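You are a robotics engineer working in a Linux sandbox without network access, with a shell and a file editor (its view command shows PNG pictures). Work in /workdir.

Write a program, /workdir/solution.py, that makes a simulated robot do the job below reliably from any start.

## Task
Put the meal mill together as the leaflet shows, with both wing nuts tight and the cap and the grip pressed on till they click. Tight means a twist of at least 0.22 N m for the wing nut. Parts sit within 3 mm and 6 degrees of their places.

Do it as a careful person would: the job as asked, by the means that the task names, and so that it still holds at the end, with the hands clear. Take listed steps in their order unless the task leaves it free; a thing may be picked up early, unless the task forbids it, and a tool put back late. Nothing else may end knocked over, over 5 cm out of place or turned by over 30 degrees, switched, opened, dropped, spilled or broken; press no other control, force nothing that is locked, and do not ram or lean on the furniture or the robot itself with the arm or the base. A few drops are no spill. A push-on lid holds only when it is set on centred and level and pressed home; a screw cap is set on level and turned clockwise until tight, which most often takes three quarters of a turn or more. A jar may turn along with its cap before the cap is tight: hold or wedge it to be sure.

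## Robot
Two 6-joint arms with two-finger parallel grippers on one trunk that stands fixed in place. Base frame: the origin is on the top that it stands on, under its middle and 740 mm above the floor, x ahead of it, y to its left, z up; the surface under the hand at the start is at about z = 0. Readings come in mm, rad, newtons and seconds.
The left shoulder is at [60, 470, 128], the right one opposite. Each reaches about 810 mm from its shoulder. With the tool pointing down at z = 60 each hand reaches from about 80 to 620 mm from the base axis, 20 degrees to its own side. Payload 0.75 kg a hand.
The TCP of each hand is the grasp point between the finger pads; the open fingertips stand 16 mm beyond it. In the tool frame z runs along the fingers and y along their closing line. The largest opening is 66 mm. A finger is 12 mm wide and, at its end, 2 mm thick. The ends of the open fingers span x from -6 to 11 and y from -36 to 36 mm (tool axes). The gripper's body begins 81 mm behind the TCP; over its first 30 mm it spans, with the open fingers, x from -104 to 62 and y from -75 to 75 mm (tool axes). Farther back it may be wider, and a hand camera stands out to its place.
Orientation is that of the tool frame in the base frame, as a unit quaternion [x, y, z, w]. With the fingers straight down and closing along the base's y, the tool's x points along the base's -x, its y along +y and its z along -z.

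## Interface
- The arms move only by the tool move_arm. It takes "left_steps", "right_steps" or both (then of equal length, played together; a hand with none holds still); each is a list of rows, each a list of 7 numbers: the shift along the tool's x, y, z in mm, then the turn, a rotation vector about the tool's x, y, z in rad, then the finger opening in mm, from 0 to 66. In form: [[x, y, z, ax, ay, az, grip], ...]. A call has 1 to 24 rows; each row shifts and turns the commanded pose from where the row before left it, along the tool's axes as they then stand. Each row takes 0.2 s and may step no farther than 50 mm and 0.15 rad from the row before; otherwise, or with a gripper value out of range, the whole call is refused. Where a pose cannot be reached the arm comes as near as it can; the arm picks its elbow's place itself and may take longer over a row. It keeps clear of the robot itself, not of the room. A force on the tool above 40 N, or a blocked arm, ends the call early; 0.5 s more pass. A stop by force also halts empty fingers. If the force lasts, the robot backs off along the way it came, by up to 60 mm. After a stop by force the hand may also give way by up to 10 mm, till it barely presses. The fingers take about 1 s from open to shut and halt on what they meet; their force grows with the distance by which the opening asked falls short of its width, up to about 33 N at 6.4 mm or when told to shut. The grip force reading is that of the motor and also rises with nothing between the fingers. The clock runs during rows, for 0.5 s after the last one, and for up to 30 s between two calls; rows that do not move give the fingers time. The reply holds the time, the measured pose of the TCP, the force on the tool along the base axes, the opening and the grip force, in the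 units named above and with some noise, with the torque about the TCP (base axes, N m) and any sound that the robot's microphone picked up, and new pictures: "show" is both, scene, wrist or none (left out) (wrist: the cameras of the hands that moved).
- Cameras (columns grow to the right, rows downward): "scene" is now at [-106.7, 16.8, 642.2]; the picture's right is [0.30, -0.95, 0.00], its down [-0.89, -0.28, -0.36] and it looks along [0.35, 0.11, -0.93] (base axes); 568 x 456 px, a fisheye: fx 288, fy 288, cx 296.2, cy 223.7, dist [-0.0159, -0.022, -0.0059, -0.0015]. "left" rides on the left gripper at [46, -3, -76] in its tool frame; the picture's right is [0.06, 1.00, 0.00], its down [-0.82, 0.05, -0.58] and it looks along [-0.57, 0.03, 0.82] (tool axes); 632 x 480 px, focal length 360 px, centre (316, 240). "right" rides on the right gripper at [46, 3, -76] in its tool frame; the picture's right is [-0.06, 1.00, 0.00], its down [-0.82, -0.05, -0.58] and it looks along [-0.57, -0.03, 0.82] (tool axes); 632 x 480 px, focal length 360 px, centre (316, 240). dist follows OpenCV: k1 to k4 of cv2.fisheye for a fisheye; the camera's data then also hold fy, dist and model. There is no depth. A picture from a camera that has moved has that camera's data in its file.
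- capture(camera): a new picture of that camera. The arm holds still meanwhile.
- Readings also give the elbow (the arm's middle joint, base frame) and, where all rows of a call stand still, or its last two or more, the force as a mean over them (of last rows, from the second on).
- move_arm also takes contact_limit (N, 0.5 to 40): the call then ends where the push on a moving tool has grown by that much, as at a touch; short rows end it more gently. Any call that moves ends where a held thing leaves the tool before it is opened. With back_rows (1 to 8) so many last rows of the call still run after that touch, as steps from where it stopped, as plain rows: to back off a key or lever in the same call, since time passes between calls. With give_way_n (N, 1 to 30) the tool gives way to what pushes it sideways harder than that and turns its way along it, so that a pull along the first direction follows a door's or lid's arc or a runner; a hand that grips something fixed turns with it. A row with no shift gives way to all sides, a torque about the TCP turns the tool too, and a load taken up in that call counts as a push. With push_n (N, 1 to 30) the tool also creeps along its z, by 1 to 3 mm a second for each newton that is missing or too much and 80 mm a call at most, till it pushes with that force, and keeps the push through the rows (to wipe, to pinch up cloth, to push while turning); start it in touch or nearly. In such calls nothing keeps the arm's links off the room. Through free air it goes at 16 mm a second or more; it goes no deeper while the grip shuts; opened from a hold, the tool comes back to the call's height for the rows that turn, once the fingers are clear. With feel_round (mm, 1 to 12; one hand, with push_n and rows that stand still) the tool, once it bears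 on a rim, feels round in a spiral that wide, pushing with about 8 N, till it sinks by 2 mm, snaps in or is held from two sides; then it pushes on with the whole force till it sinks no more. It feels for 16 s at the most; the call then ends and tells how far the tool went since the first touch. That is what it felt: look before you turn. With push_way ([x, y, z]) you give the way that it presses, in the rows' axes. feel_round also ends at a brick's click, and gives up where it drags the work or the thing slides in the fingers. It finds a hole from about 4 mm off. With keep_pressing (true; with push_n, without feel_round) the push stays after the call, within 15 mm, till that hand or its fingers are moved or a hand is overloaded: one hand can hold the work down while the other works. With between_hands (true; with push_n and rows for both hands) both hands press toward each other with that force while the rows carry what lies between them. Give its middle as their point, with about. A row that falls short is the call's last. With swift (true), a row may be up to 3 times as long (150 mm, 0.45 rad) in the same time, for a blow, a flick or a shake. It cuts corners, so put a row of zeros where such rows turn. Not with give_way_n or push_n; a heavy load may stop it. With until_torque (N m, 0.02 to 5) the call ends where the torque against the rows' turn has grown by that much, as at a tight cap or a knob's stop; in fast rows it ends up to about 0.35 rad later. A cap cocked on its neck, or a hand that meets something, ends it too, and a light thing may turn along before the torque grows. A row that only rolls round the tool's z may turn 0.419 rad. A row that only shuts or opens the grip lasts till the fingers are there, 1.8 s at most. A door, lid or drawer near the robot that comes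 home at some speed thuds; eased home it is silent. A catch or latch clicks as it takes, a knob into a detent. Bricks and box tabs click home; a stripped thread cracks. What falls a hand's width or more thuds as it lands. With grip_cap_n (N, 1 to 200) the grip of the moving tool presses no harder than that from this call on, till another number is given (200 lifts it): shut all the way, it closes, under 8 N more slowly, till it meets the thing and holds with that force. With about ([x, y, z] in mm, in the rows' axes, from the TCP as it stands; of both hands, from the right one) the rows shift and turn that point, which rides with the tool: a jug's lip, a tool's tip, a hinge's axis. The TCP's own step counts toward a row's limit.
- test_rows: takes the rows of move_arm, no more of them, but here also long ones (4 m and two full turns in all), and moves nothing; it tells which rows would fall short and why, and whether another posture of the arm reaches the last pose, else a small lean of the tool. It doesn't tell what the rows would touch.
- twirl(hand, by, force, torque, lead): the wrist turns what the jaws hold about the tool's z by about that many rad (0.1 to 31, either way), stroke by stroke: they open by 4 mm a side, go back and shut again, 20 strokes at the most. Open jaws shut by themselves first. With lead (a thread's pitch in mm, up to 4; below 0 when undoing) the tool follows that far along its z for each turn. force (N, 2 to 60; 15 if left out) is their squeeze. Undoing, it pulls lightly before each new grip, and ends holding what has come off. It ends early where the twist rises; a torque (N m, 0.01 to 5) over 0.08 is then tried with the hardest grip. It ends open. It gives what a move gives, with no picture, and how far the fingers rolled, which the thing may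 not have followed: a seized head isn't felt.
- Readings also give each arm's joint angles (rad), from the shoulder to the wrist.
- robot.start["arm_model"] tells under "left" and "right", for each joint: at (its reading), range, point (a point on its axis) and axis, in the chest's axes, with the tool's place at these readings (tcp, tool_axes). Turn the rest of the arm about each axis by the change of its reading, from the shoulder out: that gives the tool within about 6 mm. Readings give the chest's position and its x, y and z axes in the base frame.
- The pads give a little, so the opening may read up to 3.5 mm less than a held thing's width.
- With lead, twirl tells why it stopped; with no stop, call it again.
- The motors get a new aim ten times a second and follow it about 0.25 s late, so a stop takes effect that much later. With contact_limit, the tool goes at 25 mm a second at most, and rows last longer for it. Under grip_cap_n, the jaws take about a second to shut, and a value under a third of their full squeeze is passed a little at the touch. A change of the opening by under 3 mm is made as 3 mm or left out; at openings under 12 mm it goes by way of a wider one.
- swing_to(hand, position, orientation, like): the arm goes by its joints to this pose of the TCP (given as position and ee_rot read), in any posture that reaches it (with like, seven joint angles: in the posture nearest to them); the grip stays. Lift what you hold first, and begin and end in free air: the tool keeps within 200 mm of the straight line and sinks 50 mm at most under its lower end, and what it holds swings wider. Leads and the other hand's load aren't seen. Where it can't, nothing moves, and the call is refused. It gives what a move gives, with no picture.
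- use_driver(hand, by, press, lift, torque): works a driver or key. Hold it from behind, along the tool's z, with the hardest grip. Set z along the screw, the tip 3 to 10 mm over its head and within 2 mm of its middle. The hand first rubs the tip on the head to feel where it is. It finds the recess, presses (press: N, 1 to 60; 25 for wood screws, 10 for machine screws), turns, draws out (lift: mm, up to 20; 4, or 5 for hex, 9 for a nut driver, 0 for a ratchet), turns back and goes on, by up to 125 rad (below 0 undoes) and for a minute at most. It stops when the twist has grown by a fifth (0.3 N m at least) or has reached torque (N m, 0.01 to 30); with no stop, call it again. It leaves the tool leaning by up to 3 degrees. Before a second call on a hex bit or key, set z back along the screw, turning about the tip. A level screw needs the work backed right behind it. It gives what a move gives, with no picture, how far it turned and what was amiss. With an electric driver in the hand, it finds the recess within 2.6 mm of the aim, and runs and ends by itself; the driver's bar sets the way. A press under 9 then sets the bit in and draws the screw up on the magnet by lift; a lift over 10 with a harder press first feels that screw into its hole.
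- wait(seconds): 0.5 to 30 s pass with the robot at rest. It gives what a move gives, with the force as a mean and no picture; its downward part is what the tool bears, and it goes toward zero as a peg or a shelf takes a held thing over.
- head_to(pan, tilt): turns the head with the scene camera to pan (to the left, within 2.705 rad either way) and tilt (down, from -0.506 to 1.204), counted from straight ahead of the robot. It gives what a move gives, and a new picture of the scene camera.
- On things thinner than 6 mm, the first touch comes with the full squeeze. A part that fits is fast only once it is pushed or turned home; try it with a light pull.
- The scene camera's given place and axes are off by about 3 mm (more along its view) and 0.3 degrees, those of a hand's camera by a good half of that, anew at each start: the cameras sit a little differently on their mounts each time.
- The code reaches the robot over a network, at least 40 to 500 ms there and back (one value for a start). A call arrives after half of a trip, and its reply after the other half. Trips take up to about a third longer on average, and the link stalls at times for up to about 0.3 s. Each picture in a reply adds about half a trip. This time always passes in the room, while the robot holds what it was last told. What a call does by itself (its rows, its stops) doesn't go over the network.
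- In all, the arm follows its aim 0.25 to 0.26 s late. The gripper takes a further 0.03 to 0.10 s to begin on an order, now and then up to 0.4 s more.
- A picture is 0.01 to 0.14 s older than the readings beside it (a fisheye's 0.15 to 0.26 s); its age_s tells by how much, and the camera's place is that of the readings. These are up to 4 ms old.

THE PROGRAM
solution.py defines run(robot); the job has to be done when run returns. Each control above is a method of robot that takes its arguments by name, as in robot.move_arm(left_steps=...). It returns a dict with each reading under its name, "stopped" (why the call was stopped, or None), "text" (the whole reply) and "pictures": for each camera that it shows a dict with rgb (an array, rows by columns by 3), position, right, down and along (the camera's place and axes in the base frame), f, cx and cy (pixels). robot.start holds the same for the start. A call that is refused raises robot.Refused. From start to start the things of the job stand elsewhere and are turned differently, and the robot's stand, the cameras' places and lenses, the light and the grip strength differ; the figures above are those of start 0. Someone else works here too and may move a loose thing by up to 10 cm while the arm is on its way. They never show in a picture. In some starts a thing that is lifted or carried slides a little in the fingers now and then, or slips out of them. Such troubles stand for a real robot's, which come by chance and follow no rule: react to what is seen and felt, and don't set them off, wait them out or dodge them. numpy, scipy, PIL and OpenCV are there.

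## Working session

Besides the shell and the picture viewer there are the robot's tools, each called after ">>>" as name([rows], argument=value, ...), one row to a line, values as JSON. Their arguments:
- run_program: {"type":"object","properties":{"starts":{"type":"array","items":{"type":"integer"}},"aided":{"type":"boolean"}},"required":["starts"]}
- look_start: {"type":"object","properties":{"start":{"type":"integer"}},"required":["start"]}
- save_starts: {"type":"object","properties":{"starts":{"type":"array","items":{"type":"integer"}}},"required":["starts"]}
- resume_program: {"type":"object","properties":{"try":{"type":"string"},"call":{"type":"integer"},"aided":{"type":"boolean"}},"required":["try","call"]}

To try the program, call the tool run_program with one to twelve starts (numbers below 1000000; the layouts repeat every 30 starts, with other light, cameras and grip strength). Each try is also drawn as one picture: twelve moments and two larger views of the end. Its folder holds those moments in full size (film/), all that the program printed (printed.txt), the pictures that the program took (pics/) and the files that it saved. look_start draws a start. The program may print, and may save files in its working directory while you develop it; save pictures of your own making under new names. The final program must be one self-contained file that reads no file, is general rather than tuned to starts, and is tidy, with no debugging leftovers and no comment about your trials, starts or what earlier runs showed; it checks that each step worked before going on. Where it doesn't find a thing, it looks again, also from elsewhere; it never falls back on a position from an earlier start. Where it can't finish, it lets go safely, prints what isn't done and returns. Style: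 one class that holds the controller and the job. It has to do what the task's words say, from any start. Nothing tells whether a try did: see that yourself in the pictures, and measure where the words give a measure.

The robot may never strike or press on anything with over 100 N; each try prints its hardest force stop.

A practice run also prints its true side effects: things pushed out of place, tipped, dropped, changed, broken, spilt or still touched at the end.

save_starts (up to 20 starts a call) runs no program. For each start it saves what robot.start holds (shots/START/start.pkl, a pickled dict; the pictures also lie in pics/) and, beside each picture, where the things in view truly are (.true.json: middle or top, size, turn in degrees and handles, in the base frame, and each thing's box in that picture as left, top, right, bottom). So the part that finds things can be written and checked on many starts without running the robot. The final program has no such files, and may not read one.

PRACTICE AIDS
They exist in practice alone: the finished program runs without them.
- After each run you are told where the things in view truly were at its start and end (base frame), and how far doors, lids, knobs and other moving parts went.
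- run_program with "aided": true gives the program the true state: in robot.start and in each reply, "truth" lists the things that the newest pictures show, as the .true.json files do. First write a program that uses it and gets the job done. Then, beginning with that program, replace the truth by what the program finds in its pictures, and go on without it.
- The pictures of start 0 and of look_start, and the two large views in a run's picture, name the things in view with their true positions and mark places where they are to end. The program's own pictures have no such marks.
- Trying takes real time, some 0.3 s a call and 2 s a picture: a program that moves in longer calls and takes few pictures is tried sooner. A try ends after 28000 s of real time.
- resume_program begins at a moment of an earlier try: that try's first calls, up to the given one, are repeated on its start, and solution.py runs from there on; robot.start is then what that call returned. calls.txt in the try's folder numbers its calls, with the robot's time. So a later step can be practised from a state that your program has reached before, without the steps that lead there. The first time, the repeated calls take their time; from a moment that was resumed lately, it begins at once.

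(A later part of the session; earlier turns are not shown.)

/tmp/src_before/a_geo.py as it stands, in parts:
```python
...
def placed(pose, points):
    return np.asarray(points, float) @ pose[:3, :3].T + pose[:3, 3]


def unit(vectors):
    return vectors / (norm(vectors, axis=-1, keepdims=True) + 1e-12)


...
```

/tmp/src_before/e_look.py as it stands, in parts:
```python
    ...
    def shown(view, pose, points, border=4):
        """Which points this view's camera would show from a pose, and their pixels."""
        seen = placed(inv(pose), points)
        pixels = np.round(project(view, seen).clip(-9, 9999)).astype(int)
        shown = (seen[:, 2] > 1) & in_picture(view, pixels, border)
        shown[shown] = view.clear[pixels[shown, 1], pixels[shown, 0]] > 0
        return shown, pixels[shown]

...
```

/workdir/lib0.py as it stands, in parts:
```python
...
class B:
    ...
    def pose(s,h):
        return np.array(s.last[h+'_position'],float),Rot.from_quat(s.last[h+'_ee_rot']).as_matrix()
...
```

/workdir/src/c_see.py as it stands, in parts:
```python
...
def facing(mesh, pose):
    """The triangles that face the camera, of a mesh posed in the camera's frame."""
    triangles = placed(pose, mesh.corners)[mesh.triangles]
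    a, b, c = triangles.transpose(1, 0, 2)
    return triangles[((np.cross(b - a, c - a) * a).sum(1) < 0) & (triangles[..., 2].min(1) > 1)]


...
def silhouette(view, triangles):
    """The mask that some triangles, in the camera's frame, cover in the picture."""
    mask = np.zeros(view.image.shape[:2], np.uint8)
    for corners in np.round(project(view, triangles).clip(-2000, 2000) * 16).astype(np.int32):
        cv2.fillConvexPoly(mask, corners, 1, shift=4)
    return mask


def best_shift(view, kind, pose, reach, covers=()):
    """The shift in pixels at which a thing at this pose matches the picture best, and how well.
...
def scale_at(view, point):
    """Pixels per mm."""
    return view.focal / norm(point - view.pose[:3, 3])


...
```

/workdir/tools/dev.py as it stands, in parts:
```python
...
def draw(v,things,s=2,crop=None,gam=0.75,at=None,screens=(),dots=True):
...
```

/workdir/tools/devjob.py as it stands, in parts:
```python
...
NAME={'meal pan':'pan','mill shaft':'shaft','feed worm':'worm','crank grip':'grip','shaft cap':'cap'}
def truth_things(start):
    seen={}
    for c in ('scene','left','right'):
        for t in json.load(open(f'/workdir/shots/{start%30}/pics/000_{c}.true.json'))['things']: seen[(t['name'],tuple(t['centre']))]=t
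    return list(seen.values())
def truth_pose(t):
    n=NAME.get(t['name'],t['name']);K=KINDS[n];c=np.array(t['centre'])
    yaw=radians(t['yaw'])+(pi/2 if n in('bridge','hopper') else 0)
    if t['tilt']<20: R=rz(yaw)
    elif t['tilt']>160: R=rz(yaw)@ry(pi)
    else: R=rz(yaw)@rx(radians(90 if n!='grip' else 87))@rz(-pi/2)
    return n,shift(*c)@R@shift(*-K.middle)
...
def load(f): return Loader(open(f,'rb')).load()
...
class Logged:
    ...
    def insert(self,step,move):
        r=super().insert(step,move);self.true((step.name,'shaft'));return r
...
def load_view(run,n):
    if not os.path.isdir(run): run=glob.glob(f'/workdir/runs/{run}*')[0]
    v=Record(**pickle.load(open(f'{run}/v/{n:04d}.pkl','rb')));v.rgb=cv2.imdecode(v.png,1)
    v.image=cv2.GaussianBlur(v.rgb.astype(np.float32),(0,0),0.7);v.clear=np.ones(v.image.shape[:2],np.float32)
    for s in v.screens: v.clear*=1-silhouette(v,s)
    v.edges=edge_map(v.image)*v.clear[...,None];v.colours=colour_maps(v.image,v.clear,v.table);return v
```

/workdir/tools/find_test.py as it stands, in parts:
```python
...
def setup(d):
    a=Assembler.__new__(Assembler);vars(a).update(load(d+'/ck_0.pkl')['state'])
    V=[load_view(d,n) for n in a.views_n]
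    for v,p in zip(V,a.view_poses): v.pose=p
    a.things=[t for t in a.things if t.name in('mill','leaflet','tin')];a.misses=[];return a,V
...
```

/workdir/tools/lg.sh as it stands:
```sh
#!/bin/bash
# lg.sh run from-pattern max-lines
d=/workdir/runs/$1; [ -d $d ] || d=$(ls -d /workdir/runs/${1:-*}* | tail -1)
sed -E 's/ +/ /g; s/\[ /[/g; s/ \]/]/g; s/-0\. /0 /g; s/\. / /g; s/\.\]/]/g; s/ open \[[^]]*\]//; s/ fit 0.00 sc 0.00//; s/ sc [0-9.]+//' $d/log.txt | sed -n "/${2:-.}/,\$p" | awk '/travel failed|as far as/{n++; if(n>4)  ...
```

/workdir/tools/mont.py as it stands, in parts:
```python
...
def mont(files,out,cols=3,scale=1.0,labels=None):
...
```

```bash
cd /workdir; for s in 0 4 9 12 18 28; do echo == $s; head -30 runs/030_start$s/log.txt | cut -c1-170 | grep -v -E "views" | head -28; done
```

```text
== 0
FOUND bad ['spacer off 298 tilt 0/0 sc 0.50', 'bridge off 13 tilt 0/0 sc 0.74', 'bush off 12 tilt 0/0 sc 0.56'] missing []
CHECKPOINT found call 73 real 211 (robot 144) clock 200
CHECKPOINT 0 call 73 real 211 (robot 144) clock 200
worm [75, 54]
setting ring [75, 42]
cap [74, 41]
cone burr [75, 54]
bridge [74, 42]
pan [75, 42]
ring burr [75, 42]
crank [83, 42]
spacer [42, 42]
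hopper [75, 42]
wing nut [74, 54]
grip [74, 42]
spacer [74, 53]
bush [75, 54]
wing nut [74, 54]
CHECKPOINT end call 146 real 360 (robot 289) clock 402
== 4
FOUND bad ['spacer off 10 tilt 90/90 sc 0.29'] missing []
CHECKPOINT found call 74 real 210 (robot 143) clock 199
CHECKPOINT 0 call 74 real 210 (robot 143) clock 199
ring burr [75, 42]
cap [74, 42]
crank [74, 42]
bridge [75, 42]
setting ring [75, 42]
pan [74, 42]
cone burr [74, 42]
bush [85, 43]
worm [75, 54]
wing nut [75, 54]
hopper [74, 42]
spacer [74, 42]
spacer [84, 41]
wing nut [75, 53]
grip [74, 42]
CHECKPOINT end call 152 real 367 (robot 295) clock 422
== 9
FOUND bad ['cap off 9 tilt 90/0 sc 0.72'] missing []
CHECKPOINT found call 73 real 201 (robot 138) clock 188
CHECKPOINT 0 call 73 real 201 (robot 138) clock 188
ring burr [75, 42]
setting ring [75, 54]
cap [75, 54]
pan [75, 42]
bridge [74, 42]
crank [74, 42]
worm [75, 54]
cone burr [75, 42]
wing nut [75, 54]
bush [84, 42]
hopper [75, 42]
wing nut [85, 42]
grip [74, 42]
spacer [74, 42]
spacer [75, 42]
CHECKPOINT end call 145 real 340 (robot 273) clock 377
== 12
FOUND bad ['bush off 14 tilt 0/0 sc 0.55'] missing []
CHECKPOINT found call 72 real 196 (robot 137) clock 185
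CHECKPOINT 0 call 72 real 196 (robot 137) clock 185
setting ring [74, 54]
crank [74, 42]
bridge [74, 42]
ring burr [74, 42]
cap [74, 55]
worm [63, 54]
cone burr [75, 42]
pan [75, 42]
wing nut [74, 54]
spacer [54, 42]
spacer [75, 54]
hopper [75, 42]
bush [75, 54]
grip [74, 42]
wing nut [75, 54]
CHECKPOINT end call 147 real 338 (robot 275) clock 378
== 18
FOUND bad ['ring burr off 7 tilt 0/0 sc 0.42', 'hopper off 7 tilt 0/0 sc 0.43', 'bridge off 15 tilt 0/0 sc 0.76'] missing []
CHECKPOINT found call 77 real 203 (robot 147) clock 204
CHECKPOINT 0 call 77 real 203 (robot 147) clock 204
ring burr [75, 42]
setting ring [75, 54]
pan [74, 42]
cone burr [75, 42]
bridge [42, 43]
cap [85, 42]
crank [75, 42]
worm [74, 54]
hopper [75, 41]
spacer [75, 42]
bush [64, 42]
spacer [74, 42]
wing nut [74, 54]
grip [74, 42]
wing nut [74, 54]
CHECKPOINT end call 151 real 355 (robot 295) clock 413
== 28
FOUND bad ['spacer off 188 tilt 0/0 sc 0.80', 'bridge off 13 tilt 0/0 sc 0.68'] missing []
CHECKPOINT found call 73 real 199 (robot 135) clock 184
CHECKPOINT 0 call 73 real 199 (robot 135) clock 184
worm [74, 54]
pan [75, 42]
ring burr [75, 42]
cap [75, 54]
crank [74, 42]
bridge [84, 42]
setting ring [74, 54]
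cone burr [75, 42]
grip [75, 42]
wing nut [64, 41]
bush [75, 54]
hopper [75, 41]
spacer [75, 42]
wing nut [75, 54]
spacer [75, 54]
CHECKPOINT end call 143 real 328 (robot 260) clock 359
```

```bash
cd /workdir; export OMP_NUM_THREADS=1 OPENBLAS_NUM_THREADS=1; ls runs/*/ck_0.pkl | wc -l; ls -d runs/*; (time V=1 python tools/find_test.py 030) 2>&1 | cut -c1-330
```

```text
24
runs/003_start2
runs/004_start2
runs/005_start2
runs/006_start2
runs/007_start2
runs/008_start12
runs/008_start2
runs/008_start7
runs/009_start2
runs/010_start2
runs/011_start20
runs/011_start5
runs/012_start20
runs/012_start5
runs/013_start0
runs/014_start0
runs/015_start0
runs/016_start0
runs/017_start0
runs/018_start2
runs/019_start2
runs/020_start0
runs/021_start0
runs/022_start0
runs/023_start0
runs/024_start0
runs/025_start1
runs/025_start15
runs/025_start3
runs/025_start7
runs/026_start0
runs/027_start0
runs/028_start0
runs/028_start1
runs/028_start2
runs/029_start0
runs/029_start1
runs/029_start13
runs/029_start2
runs/029_start4
runs/029_start7
runs/030_start0
runs/030_start12
runs/030_start18
runs/030_start28
runs/030_start4
runs/030_start9
/030_start0 19s BAD ['spacer off 298 tilt 0/0 sc 0.50', 'bridge off 13 tilt 0/0 sc 0.74', 'bush off 12 tilt 0/0 sc 0.56'] EXTRA ['board [244. 328.  10.] 0.72', 'block [125.  75.  13.] 0.68', 'spacer [ 623. -409.    9.] 0.28']
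    pan 0.55 shaf 0.44 cone 0.64 ring 0.47 worm 0.70 hopp 0.49 spac 0.50 spac 0.50 brid 0.74 bush 0.56 sett 0.86 cran 0.42 wing 0.71 wing 0.72 grip 0.69 cap 0.87
030_start12 21s BAD ['bush off 14 tilt 0/0 sc 0.55'] EXTRA ['block [276. 149.  13.] 0.74', 'board [138. 293.  10.] 0.73', 'rest [ 428. -289.    6.] 0.00']
    pan 0.51 shaf 0.53 cone 0.70 ring 0.44 worm 0.81 hopp 0.36 spac 0.79 spac 0.46 brid 0.84 bush 0.55 sett 0.78 cran 0.49 wing 0.70 wing 0.75 grip 0.71 cap 0.86
030_start18 18s BAD ['ring burr off 7 tilt 0/0 sc 0.42', 'hopper off 7 tilt 0/0 sc 0.43', 'bridge off 15 tilt 0/0 sc 0.76'] EXTRA ['block [162. 240.  13.] 0.79', 'board [255. 385.  10.] 0.68']
    pan 0.58 shaf 0.48 cone 0.66 ring 0.42 worm 0.82 hopp 0.43 spac 0.47 spac 0.58 brid 0.76 bush 0.81 sett 0.80 cran 0.49 wing 0.51 wing 0.73 grip 0.69 cap 0.77
030_start28 17s BAD ['spacer off 188 tilt 0/0 sc 0.80', 'bridge off 13 tilt 0/0 sc 0.68'] EXTRA ['block [272. 170.  13.] 0.74', 'board [196. 331.  10.] 0.71', 'spacer [ 251. -218.    9.] 0.43']
    pan 0.57 shaf 0.51 cone 0.64 ring 0.44 worm 0.79 hopp 0.48 spac 0.80 spac 0.80 brid 0.68 bush 0.82 sett 0.87 cran 0.34 wing 0.76 wing 0.73 grip 0.75 cap 0.87
/030_start4 20s BAD ['spacer off 10 tilt 90/90 sc 0.29'] EXTRA ['block [268. 158.  13.] 0.72', 'board [242. 299.  10.] 0.72', 'rest [ 369. -260.    6.] 0.00']
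    pan 0.45 shaf 0.44 cone 0.65 ring 0.41 worm 0.76 hopp 0.37 spac 0.77 spac 0.29 brid 0.84 bush 0.84 sett 0.84 cran 0.55 wing 0.73 wing 0.76 grip 0.76 cap 0.82
/030_start9 21s BAD ['cap off 9 tilt 90/0 sc 0.72'] EXTRA ['board [132. 262.  10.] 0.72', 'block [272. 170.  13.] 0.72', 'rest [ 521. -221.    6.] 0.00']
    pan 0.44 shaf 0.53 cone 0.61 ring 0.40 worm 0.82 hopp 0.40 spac 0.83 spac 0.81 brid 0.84 bush 0.78 sett 0.85 cran 0.51 wing 0.71 wing 0.77 grip 0.70 cap 0.72

real	2m8.045s
user	2m6.800s
sys	0m0.772s
```

```bash
cd /workdir; export OMP_NUM_THREADS=1 OPENBLAS_NUM_THREADS=1; cat > tools/fmap.py <<'E'
"fmap.py run name : survey views of the true places of a part, with the colour maps"
from find_test import *
ims=[];lab=[]
for run in sys.argv[2:]:
    d=glob.glob('/workdir/runs/'+run+'*')[0];a,V0=setup(d);TT=truth_things(int(d.split('start')[-1]))
    B=[np.array(t['centre']) for t in TT if t['name'] in('peg board',)] 
    c=[np.array(t['centre']) for t in TT if NAME.get(t['name'],t['name'])==sys.argv[1]]
    S=np.array([t['centre'] for t in TT if t['name']=='mill shaft'][0]);p=min(c,key=lambda c:min(norm(c[:2]-x[:2]) for x in B+[S]));print(run,p)
    V=[v for v in V0 if a.shown(v,v.pose,p[None],30)[0][0]];V.sort(key=lambda v:-scale_at(v,p)*unit(v.pose[:3,3]-p)[2])
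    for v in V[:3]:
        ims.append(draw(v,[],2.5,300,at=p));lab.append(f'{run} {v.n}')
        w=Record(**vars(v));w.rgb=(np.dstack([v.colours['dark'],v.colours['brown'],v.colours['gold']])*255).astype(np.uint8)
        ims.append(draw(w,[],2.5,300,at=p,gam=1));lab.append('')
mont(ims,'/workdir/view/a.png',6,1,lab)
E
python tools/fmap.py spacer 030_start0 030_start28 030_start4 030_start18
```

```text
030_start0 [325.  68.  10.]
030_start28 [164. 187.  10.]
030_start4 [280. 232.   8.]
030_start18 [268. 319.   8.]
```

View /workdir/view/a.png

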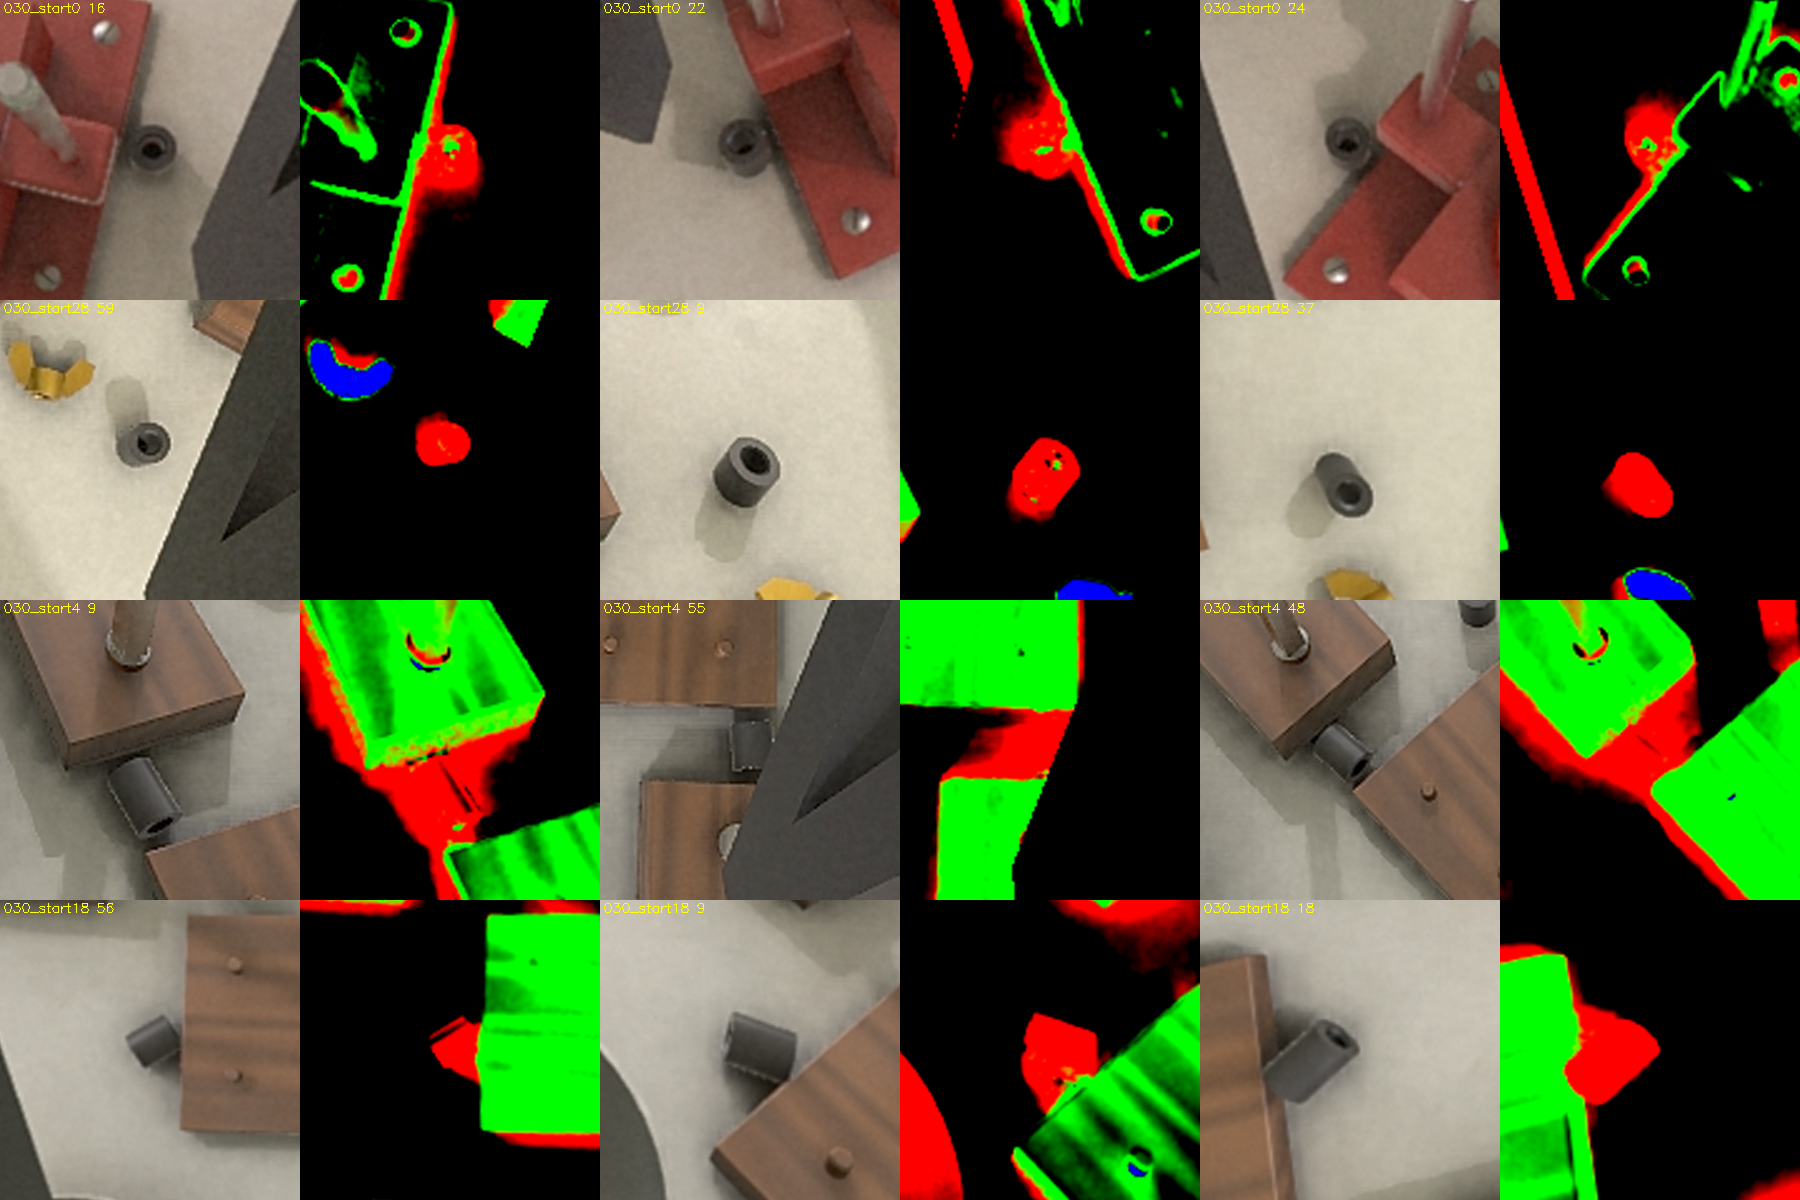

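```bash
cd /workdir; export OMP_NUM_THREADS=1 OPENBLAS_NUM_THREADS=1; sed -i 's/p=min(c,key=lambda c:min(norm(c\[:2\]-x\[:2\]) for x in B+\[S\]))/p=max(c,key=lambda c:c[2])/' tools/fmap.py; python tools/fmap.py spacer 030_start0 030_start28; python - <<'E'
import sys;sys.path.insert(0,'tools')
from devjob import *
for s in range(30):
    T=truth_things(s);print(s,[(NAME.get(t['name'],t['name']),int(t['centre'][2]),t['tilt']) for t in T if (lambda n,P: placed(P,KINDS[n].mesh.corners)[:,2].min()>4 or t['tilt']>100 or 8<t['tilt']<80)(*truth_pose(t)) and t['name'] not in('bridge','mill shaft')] if not any(t['name'] in('peg board','shaft block','bridge rest') for t in T) else 'x')
E
```

```text
030_start0 [267. 361.  22.]
030_start28 [235. 363.  22.]
0 [('spacer', 22, 0), ('bush', 23, 0)]
1 x
2 []
3 []
4 []
5 []
6 []
7 [('bush', 11, 180)]
8 [('wing nut', 10, 76)]
9 [('wing nut', 20, 90)]
10 []
11 []
12 [('bush', 23, 0)]
13 [('wing nut', 16, 90)]
14 []
15 x
16 []
17 []
18 []
19 x
20 [('wing nut', 10, 79)]
21 []
22 x
23 []
24 []
25 []
26 []
27 []
28 [('spacer', 22, 0), ('wing nut', 16, 90)]
29 []
```

View /workdir/view/a.png

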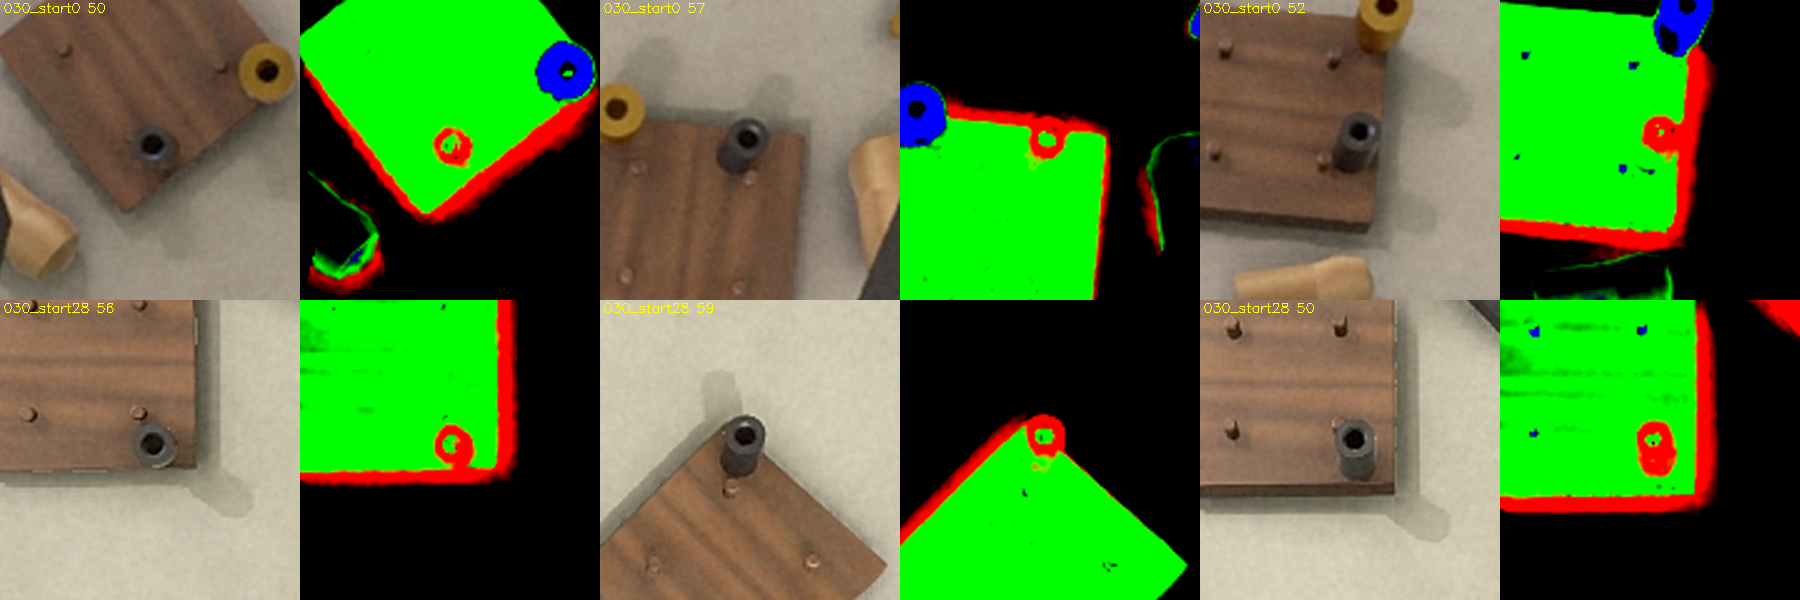

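```bash
cd /workdir; export OMP_NUM_THREADS=1 OPENBLAS_NUM_THREADS=1; cat > tools/cstat.py <<'E'
from devjob import *
for d in sorted(glob.glob('/workdir/runs/030*')):
    B=pickle.load(open(d+'/book.pkl','rb'))
    for n,P,m,N in B:
        if n not in('spacer','cap','cone burr','crank'): continue
        out=[]
        for k in N:
            v=load_view(d,k);K=KINDS[n];off,s=best_shift(v,K,P,12);v.centre=v.centre+off
            mask=silhouette(v,facing(K.paint,inv(v.pose)@P));ins=(cv2.erode(mask,np.ones((5,5)))*v.clear)>0;band=((cv2.dilate(mask,np.ones((17,17)))-cv2.dilate(mask,np.ones((5,5))))*v.clear)>0
            c=(v.image+3)/(v.table+3);val=c.max(2);coarse=cv2.resize(np.where(v.clear>0,val,1),None,fx=.1,fy=.1,interpolation=cv2.INTER_AREA);val/=cv2.resize(percentile_filter(coarse,70,21).clip(.6,1.5),val.shape[::-1])
            g=c[...,1]/c[...,0]
            if ins.sum()>10: out.append('in %s g %s band %s'%(np.percentile(val[ins],[20,50,80]).round(2),np.percentile(g[ins],[20,50]).round(2),np.percentile(val[band],[10,30]).round(2)))
        print(d[-7:],n[:6].ljust(6),' | '.join(out))
E
python tools/cstat.py
```

```text
_start0 cap    in [0.26 0.27 0.37] g [0.96 0.97] band [0.64 0.78] | in [0.2  0.23 0.32] g [0.97 0.98] band [0.63 0.8 ]
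_start0 cone b in [0.32 0.34 0.38] g [0.96 0.97] band [0.47 0.64] | in [0.35 0.38 0.42] g [0.99 1.  ] band [0.69 0.76]
_start0 crank  in [0.39 0.42 0.44] g [0.96 0.97] band [0.42 0.51] | in [0.33 0.35 0.42] g [0.99 1.04] band [0.6  0.67]
_start0 spacer in [0.15 0.2  0.4 ] g [1.   1.04] band [0.28 0.41] | in [0.18 0.22 0.24] g [0.94 0.98] band [0.29 0.39]
_start0 spacer in [0.26 0.43 0.48] g [0.77 0.95] band [0.31 0.44] | in [0.19 0.26 0.34] g [0.79 0.93] band [0.36 0.51]
start12 crank  in [0.38 0.43 0.46] g [0.99 1.01] band [0.42 0.51] | in [0.35 0.39 0.45] g [1.05 1.07] band [0.65 0.77]
start12 cap    in [0.22 0.32 0.39] g [0.98 1.  ] band [0.49 0.75] | in [0.26 0.3  0.38] g [0.97 0.99] band [0.62 0.82]
start12 cone b in [0.35 0.42 0.45] g [0.95 0.96] band [0.52 0.67] | in [0.37 0.43 0.54] g [1.12 1.14] band [0.65 0.8 ]
start12 spacer in [0.17 0.24 0.33] g [1.   1.03] band [0.42 0.51] | in [0.16 0.21 0.29] g [0.94 0.97] band [0.55 0.62]
start12 spacer in [0.24 0.33 0.42] g [0.98 0.99] band [0.59 0.76] | in [0.24 0.3  0.33] g [0.98 1.  ] band [0.76 0.81]
start18 cone b in [0.3  0.39 0.48] g [0.98 0.99] band [0.53 0.73] | in [0.41 0.47 0.55] g [1.25 1.26] band [0.89 1.  ]
start18 cap    in [0.21 0.26 0.28] g [0.97 0.99] band [0.44 0.65] | in [0.23 0.27 0.32] g [0.98 1.  ] band [0.46 0.61]
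start18 crank  in [0.38 0.48 0.51] g [0.99 1.  ] band [0.51 0.62] | in [0.33 0.37 0.44] g [1.05 1.11] band [0.45 0.54]
start18 spacer in [0.26 0.33 0.41] g [0.99 1.  ] band [0.32 0.55] | in [0.16 0.28 0.57] g [0.84 1.04] band [0.56 0.69]
start18 spacer in [0.23 0.26 0.41] g [0.97 0.98] band [0.53 0.6 ] | in [0.39 0.42 0.47] g [1.   1.01] band [0.37 0.46]
start28 cap    in [0.25 0.27 0.34] g [0.98 0.99] band [0.57 0.78] | in [0.25 0.29 0.33] g [0.97 0.98] band [0.59 0.81]
start28 crank  in [0.39 0.44 0.54] g [0.98 0.98] band [0.34 0.52] | in [0.35 0.37 0.39] g [1.04 1.05] band [0.38 0.58]
start28 cone b in [0.33 0.41 0.46] g [0.99 1.  ] band [0.62 0.74] | in [0.29 0.34 0.4 ] g [1.01 1.02] band [0.57 0.82]
start28 spacer in [0.22 0.32 0.34] g [0.98 1.  ] band [0.54 0.78] | in [0.22 0.27 0.3 ] g [0.97 0.99] band [0.68 0.89]
start28 spacer in [0.19 0.32 0.36] g [0.8  0.97] band [0.3  0.38] | in [0.17 0.22 0.28] g [0.83 0.9 ] band [0.41 0.49]
_start4 cap    in [0.2  0.32 0.33] g [0.99 1.  ] band [0.48 0.74] | in [0.2  0.22 0.29] g [0.98 0.99] band [0.64 0.86]
_start4 crank  in [0.36 0.39 0.4 ] g [1.02 1.03] band [0.4  0.57] | in [0.29 0.43 0.53] g [0.98 0.99] band [0.32 0.57]
_start4 cone b in [0.32 0.41 0.46] g [0.99 0.99] band [0.6  0.76] | in [0.3  0.33 0.37] g [0.98 0.99] band [0.6  0.86]
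_start4 spacer in [0.2  0.35 0.37] g [0.99 1.  ] band [0.53 0.77] | in [0.21 0.28 0.35] g [1.07 1.08] band [0.76 0.92]
_start4 spacer in [0.21 0.3  0.4 ] g [0.96 0.97] band [0.32 0.39] | in [0.12 0.34 0.56] g [0.95 1.07] band [0.19 0.24]
_start9 cap    in [0.26 0.27 0.43] g [0.97 0.98] band [0.63 0.76] | in [0.22 0.28 0.35] g [1.   1.02] band [0.53 0.79]
_start9 crank  in [0.35 0.36 0.39] g [0.97 0.98] band [0.47 0.61] | in [0.34 0.37 0.4 ] g [1.03 1.11] band [0.68 0.77]
_start9 cone b in [0.35 0.41 0.48] g [0.98 1.01] band [0.51 0.69] | in [0.31 0.39 0.48] g [0.94 1.  ] band [0.7  0.81]
_start9 spacer in [0.27 0.28 0.37] g [0.98 0.99] band [0.59 0.77] | in [0.26 0.31 0.36] g [0.99 1.  ] band [0.77 0.85]
_start9 spacer in [0.29 0.33 0.47] g [0.99 1.01] band [0.67 0.75] | in [0.16 0.2  0.38] g [1.05 1.06] band [0.65 0.84]
```

```bash
cd /workdir; ls runs/029_start2 | head -50; ls runs/029_start2/film; cat runs/029_start2/printed.txt | tail -5; W=220 tools/lg.sh 029_start2 "STAGE 12" 90 | grep -v -E "settled|pre-grasp| grasp|views|hold moved"
```

```text
calls.pkl
calls.txt
ck_0.pkl
ck_1.pkl
ck_2.pkl
ck_3.pkl
ck_4.pkl
ck_end.pkl
ck_found.pkl
film
film.png
log.txt
pics
printed.txt
solution.py
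v
00_0s.png
01_24s.png
02_79s.png
03_131s.png
04_234s.png
05_333s.png
06_518s.png
07_730s.png
08_901s.png
09_1060s.png
10_1313s.png
11_1483s.png
the cone burr has slipped out of the right hand
the cone burr has slipped out of the right hand
the cone burr has slipped out of the right hand
the ring burr has slipped out of the right hand
the ring burr is not on its seat
the cone burr has slipped out of the right hand
the cone burr has slipped out of the right hand
the cone burr has slipped out of the right hand
the cone burr has slipped out of the right hand
the ring burr has slipped out of the right hand
the ring burr is not on its seat
```

```bash
cd /workdir; grep -l "STAGE 14" runs/*/log.txt; grep -l "STAGE 13" runs/*/log.txt;  W=220 tools/lg.sh 029_start0 "STAGE 12" 120 | grep -v -E "settled|pre-grasp| grasp|hold moved"
```

```text
runs/029_start7/log.txt
runs/029_start7/log.txt
the pan has slipped out of the right hand
```

```bash
cd /workdir; W=220 tools/lg.sh 029_start7 "STAGE 10" 190 | grep -v -E "settled|pre-grasp| grasp|hold moved|stroke twist|TRUE wing"; ls runs/029_start7/film
```

```text
STAGE 10 wing nut
 657 inspect wing nut d=[-2.1 0.8 -0] r=[0 0 2.9] fit 0.76 [657]
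 plan wing nut left pitch 50 final True moves 1 drop 0 to [0 0 0] 0.2s
 665 in hand d=[-0.2 2.3 -2] r=[0 -0.1 0.5] fit 0.76 [665]
 views [(-103, 5), (13, 8), (102, 18)] shaft lean [0 -0.5] yaw 88 trim [-0.3 0.5 -2.2]
 676 sighted d=[2.8 5.2 1.1] r=[16.8 -4.5 0.9] fit 0.37 [670, 673, 676]
 views [(-104, -12), (13, 9), (102, 18)] shaft lean [-0.2 -0.4] yaw 87 trim [1.1 0.1 -1.6]
 686 sighted d=[-1.1 -3.6 -1.5] r=[-16.3 4.8 -2.3] fit 0.61 [680, 683, 686]
 views [(-101, 4), (12, 9), (102, 30)] shaft lean [-0.1 -0.4] yaw 87 trim [-0.4 -0.5 -1.8]
 698 sighted d=[0 0.4 -1.2] r=[-1.2 1.2 0.4] fit 0.37 [692, 695, 698]
 702 gate 5/0 short 2.3 d=[-0.2 -0.9 -3.2] r=[-0.2 0.2 0.1] fit 0.60 
 703 seat d=[-1 -1.1 0.2] r=[-0.2 0.3 -0.2] fit 0.60 
 views [(-101, 6), (13, 8)] shaft lean [-0.1 -0.4] yaw 86 trim [2.3 -0.9 2.2]
 709 let go d=[-0.6 -0.4 -1.1] r=[0 0 -0.9] fit 0.75 [706, 709]
 TRUE mill shaft [340 -30 150] y177 t0 ; wing nut [340 44 213] y-17 t0
 views [(-52, 50)] shaft lean [-0.2 0.1] yaw 85 trim [0.1 -1.2 -0.2]
 716 over lean 4 miss 0.6 d=[-0.1 -0.6 0.2] r=[0 0.1 0.2] [713]
 [856 move_arm] stopped in row 8 (left hand): the held thing left the tool; the commanded pose is now the measured one 
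 856 stop twist -0.03 at 2.37 d=[0 0 -0] r=[0 0 -0] fit 0.83 [850]
 857 twist 0.07 at 2.368/2.367 d=[0 0 -0] r=[0 0 -0] fit 0.83 
 858 twist 0.09 at 2.393/2.398 d=[0 0 -0] r=[0 0 -0] fit 0.83 
 859 twist 0.08 at 2.418/2.419 d=[0 0 -0] r=[0 0 -0] fit 0.83 
 860 twist 0.09 at 2.443/2.445 d=[0 0 -0] r=[0 0 -0] fit 0.83 
 861 twist 0.06 at 2.468/2.471 d=[0 0 -0] r=[0 0 -0] fit 0.83 
 862 twist 0.08 at 2.493/2.492 d=[0 0 -0] r=[0 0 -0] fit 0.83 
 863 twist 0.10 at 2.518/2.518 d=[0 0 -0] r=[0 0 -0] fit 0.83 
 864 twist 0.13 at 2.543/2.547 d=[0 0 -0] r=[0 0 -0] fit 0.83 
 865 twist 0.11 at 2.568/2.567 d=[0 0 -0] r=[0 0 -0] fit 0.83 
 866 twist 0.07 at 2.593/2.589 d=[0 0 -0] r=[0 0 -0] fit 0.83 
 867 twist 0.07 at 2.618/2.618 d=[0 0 -0] r=[0 0 -0] fit 0.83 
 868 twist 0.09 at 2.643/2.637 d=[0 0 -0] r=[0 0 -0] fit 0.83 
 869 twist 0.09 at 2.668/2.666 d=[0 0 -0] r=[0 0 -0] fit 0.83 
 870 twist 0.11 at 2.693/2.693 d=[0 0 -0] r=[0 0 -0] fit 0.83 
 871 twist 0.08 at 2.718/2.712 d=[0 0 -0] r=[0 0 -0] fit 0.83 
 872 twist 0.08 at 2.743/2.739 d=[0 0 -0] r=[0 0 -0] fit 0.83 
 873 twist 0.08 at 2.768/2.770 d=[0 0 -0] r=[0 0 -0] fit 0.83 
 874 twist 0.08 at 2.793/2.787 d=[0 0 -0] r=[0 0 -0] fit 0.83 
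 views [(175, 60)] shaft lean [-0.3 -0.2] yaw 87 trim [0.3 1 -0.7]
 880 confirm d=[-1 0.6 0] r=[0.6 0.4 60.2] fit 0.79 [877, 880]
 views [(-53, 50)] shaft lean [-0.2 0.1] yaw 85 trim [-0.2 -1.6 -0]
 885 over lean 4 miss 0.7 d=[0.3 -0.6 0.2] r=[0.4 -0.2 0.3] [882]
 views [(-174, 57)] shaft lean [-0.2 -0.2] yaw 84 trim [0.2 1.2 -0.9]
 1031 confirm d=[-0.9 0.9 0.1] r=[0.3 -0.2 158.7] fit 0.76 [1028, 1031]
FAILED 10 wing nut
CHECKPOINT 11 call 1031 real 2179 (robot 1928) clock 2656
STAGE 11 wing nut
 1034 inspect wing nut d=[-0.9 1 -0] r=[0 0 -0.2] fit 0.69 [1034]
 plan wing nut right pitch 84 final True moves 1 drop 0 to [0 0 0] 0.2s
 1045 in hand d=[0.2 0 -1.5] r=[0.1 -0.4 -0.1] fit 0.71 [1045]
 views [(13, -29), (-100, 30), (-118, 7)] shaft lean [0 0] yaw 83 trim [-1.8 0.6 -1.7]
 1055 sighted d=[-1.1 -1.9 3] r=[0 -0.9 0] fit 0.61 [1050, 1053, 1055]
 1060 gate 5/0 short 0.5 d=[0.2 0.6 -5] r=[0 0.1 -0] fit 0.76 
 1061 seat d=[0.3 0.6 0.5] r=[0.3 -0.3 0.1] fit 0.76 
 views [(13, -28), (-102, 31)] shaft lean [-0.1 0] yaw 87 trim [-0.2 -0.2 -1.3]
 1066 let go d=[-0.6 -0.6 -1.6] r=[0.3 -0.7 -1.1] fit 0.85 [1064, 1066]
 TRUE mill shaft [340 -30 150] y177 t0 ; wing nut [340 44 206] y-158 t0 ; wing nut [340 -104 213] y104 t0
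 views [(47, 55)] shaft lean [0 -0.1] yaw 86 trim [1.5 0.1 0.3]
 1075 over lean 0 miss 0.7 d=[-0.5 0.5 -0.3] r=[0 -0.2 0] [1071]
 [1187 move_arm] stopped in row 24 (right hand): the torque grew by the amount asked; the commanded pose is now the measured one 
 1187 stop twist -0.01 at 1.86 d=[0 0 0] r=[0 0 -0] fit 0.68 [1182]
 1188 twist -0.02 at 1.858/1.850 d=[0 0 0] r=[0 0 -0] fit 0.68 
 1189 twist 0.32 at 1.883/1.858 d=[0 0 0] r=[0 0 -0] fit 0.68 
 1190 twist 0.44 at 1.908/1.879 d=[0 0 0] r=[0 0 -0] fit 0.68 
 1191 twist 0.39 at 1.933/1.903 d=[0 0 0] r=[0 0 -0] fit 0.68 
 1192 twist 0.42 at 1.958/1.926 d=[0 0 0] r=[0 0 -0] fit 0.68 
 1193 twist 0.42 at 1.983/1.951 d=[0 0 0] r=[0 0 -0] fit 0.68 
 1194 twist 0.43 at 2.008/1.979 d=[0 0 0] r=[0 0 -0] fit 0.68 
 1195 twist 0.42 at 2.033/2.005 d=[0 0 0] r=[0 0 -0] fit 0.68 
 1196 twist 0.45 at 2.058/2.024 d=[0 0 0] r=[0 0 -0] fit 0.68 
 1197 twist 0.48 at 2.083/2.052 d=[0 0 0] r=[0 0 -0] fit 0.68 
 views [(-51, 55)] shaft lean [-0.2 0.1] yaw 86 trim [0.6 -1.5 0.2]
 1203 confirm d=[-0.6 0.3 -0.8] r=[-0.2 0.6 58.8] fit 0.79 [1200, 1203]
CHECKPOINT 12 call 1203 real 2605 (robot 2335) clock 3160
STAGE 12 setting ring
 1206 inspect setting ring d=[-0.3 0.1 -0] r=[0 0 1.2] fit 0.57 [1206]
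 plan setting ring right pitch -12 final True moves 1 drop 0 to [0 0 0] 1.2s
 1217 in hand d=[-0.1 0.1 -2.5] r=[0.9 -0.2 -0.2] fit 0.62 [1217]
 views [(-114, 66), (-71, 9), (-117, 5)] shaft lean [0 -0.1] yaw 86 trim [0.3 -0.8 -1.6]
 1226 sighted d=[-2 0.8 3.2] r=[-2.8 0.4 -0.5] fit 0.63 [1222, 1224, 1226]
 1235 gate 42/0 short -0.8 d=[0.4 -1.2 -9.8] r=[-0.1 -0.1 -0.1] fit 0.78 
 1241 gate 12/0 short 1.7 d=[0.6 -1.1 -7.3] r=[0.2 -0.3 0] fit 0.64 
 1242 seat d=[0.8 -0.8 -0.2] r=[0.4 -0.4 -0] fit 0.64 
00_0s.png
01_77s.png
02_191s.png
03_416s.png
04_801s.png
05_1108s.png
06_1371s.png
07_1878s.png
08_2567s.png
09_3160s.png
10_3693s.png
11_4119s.png
```

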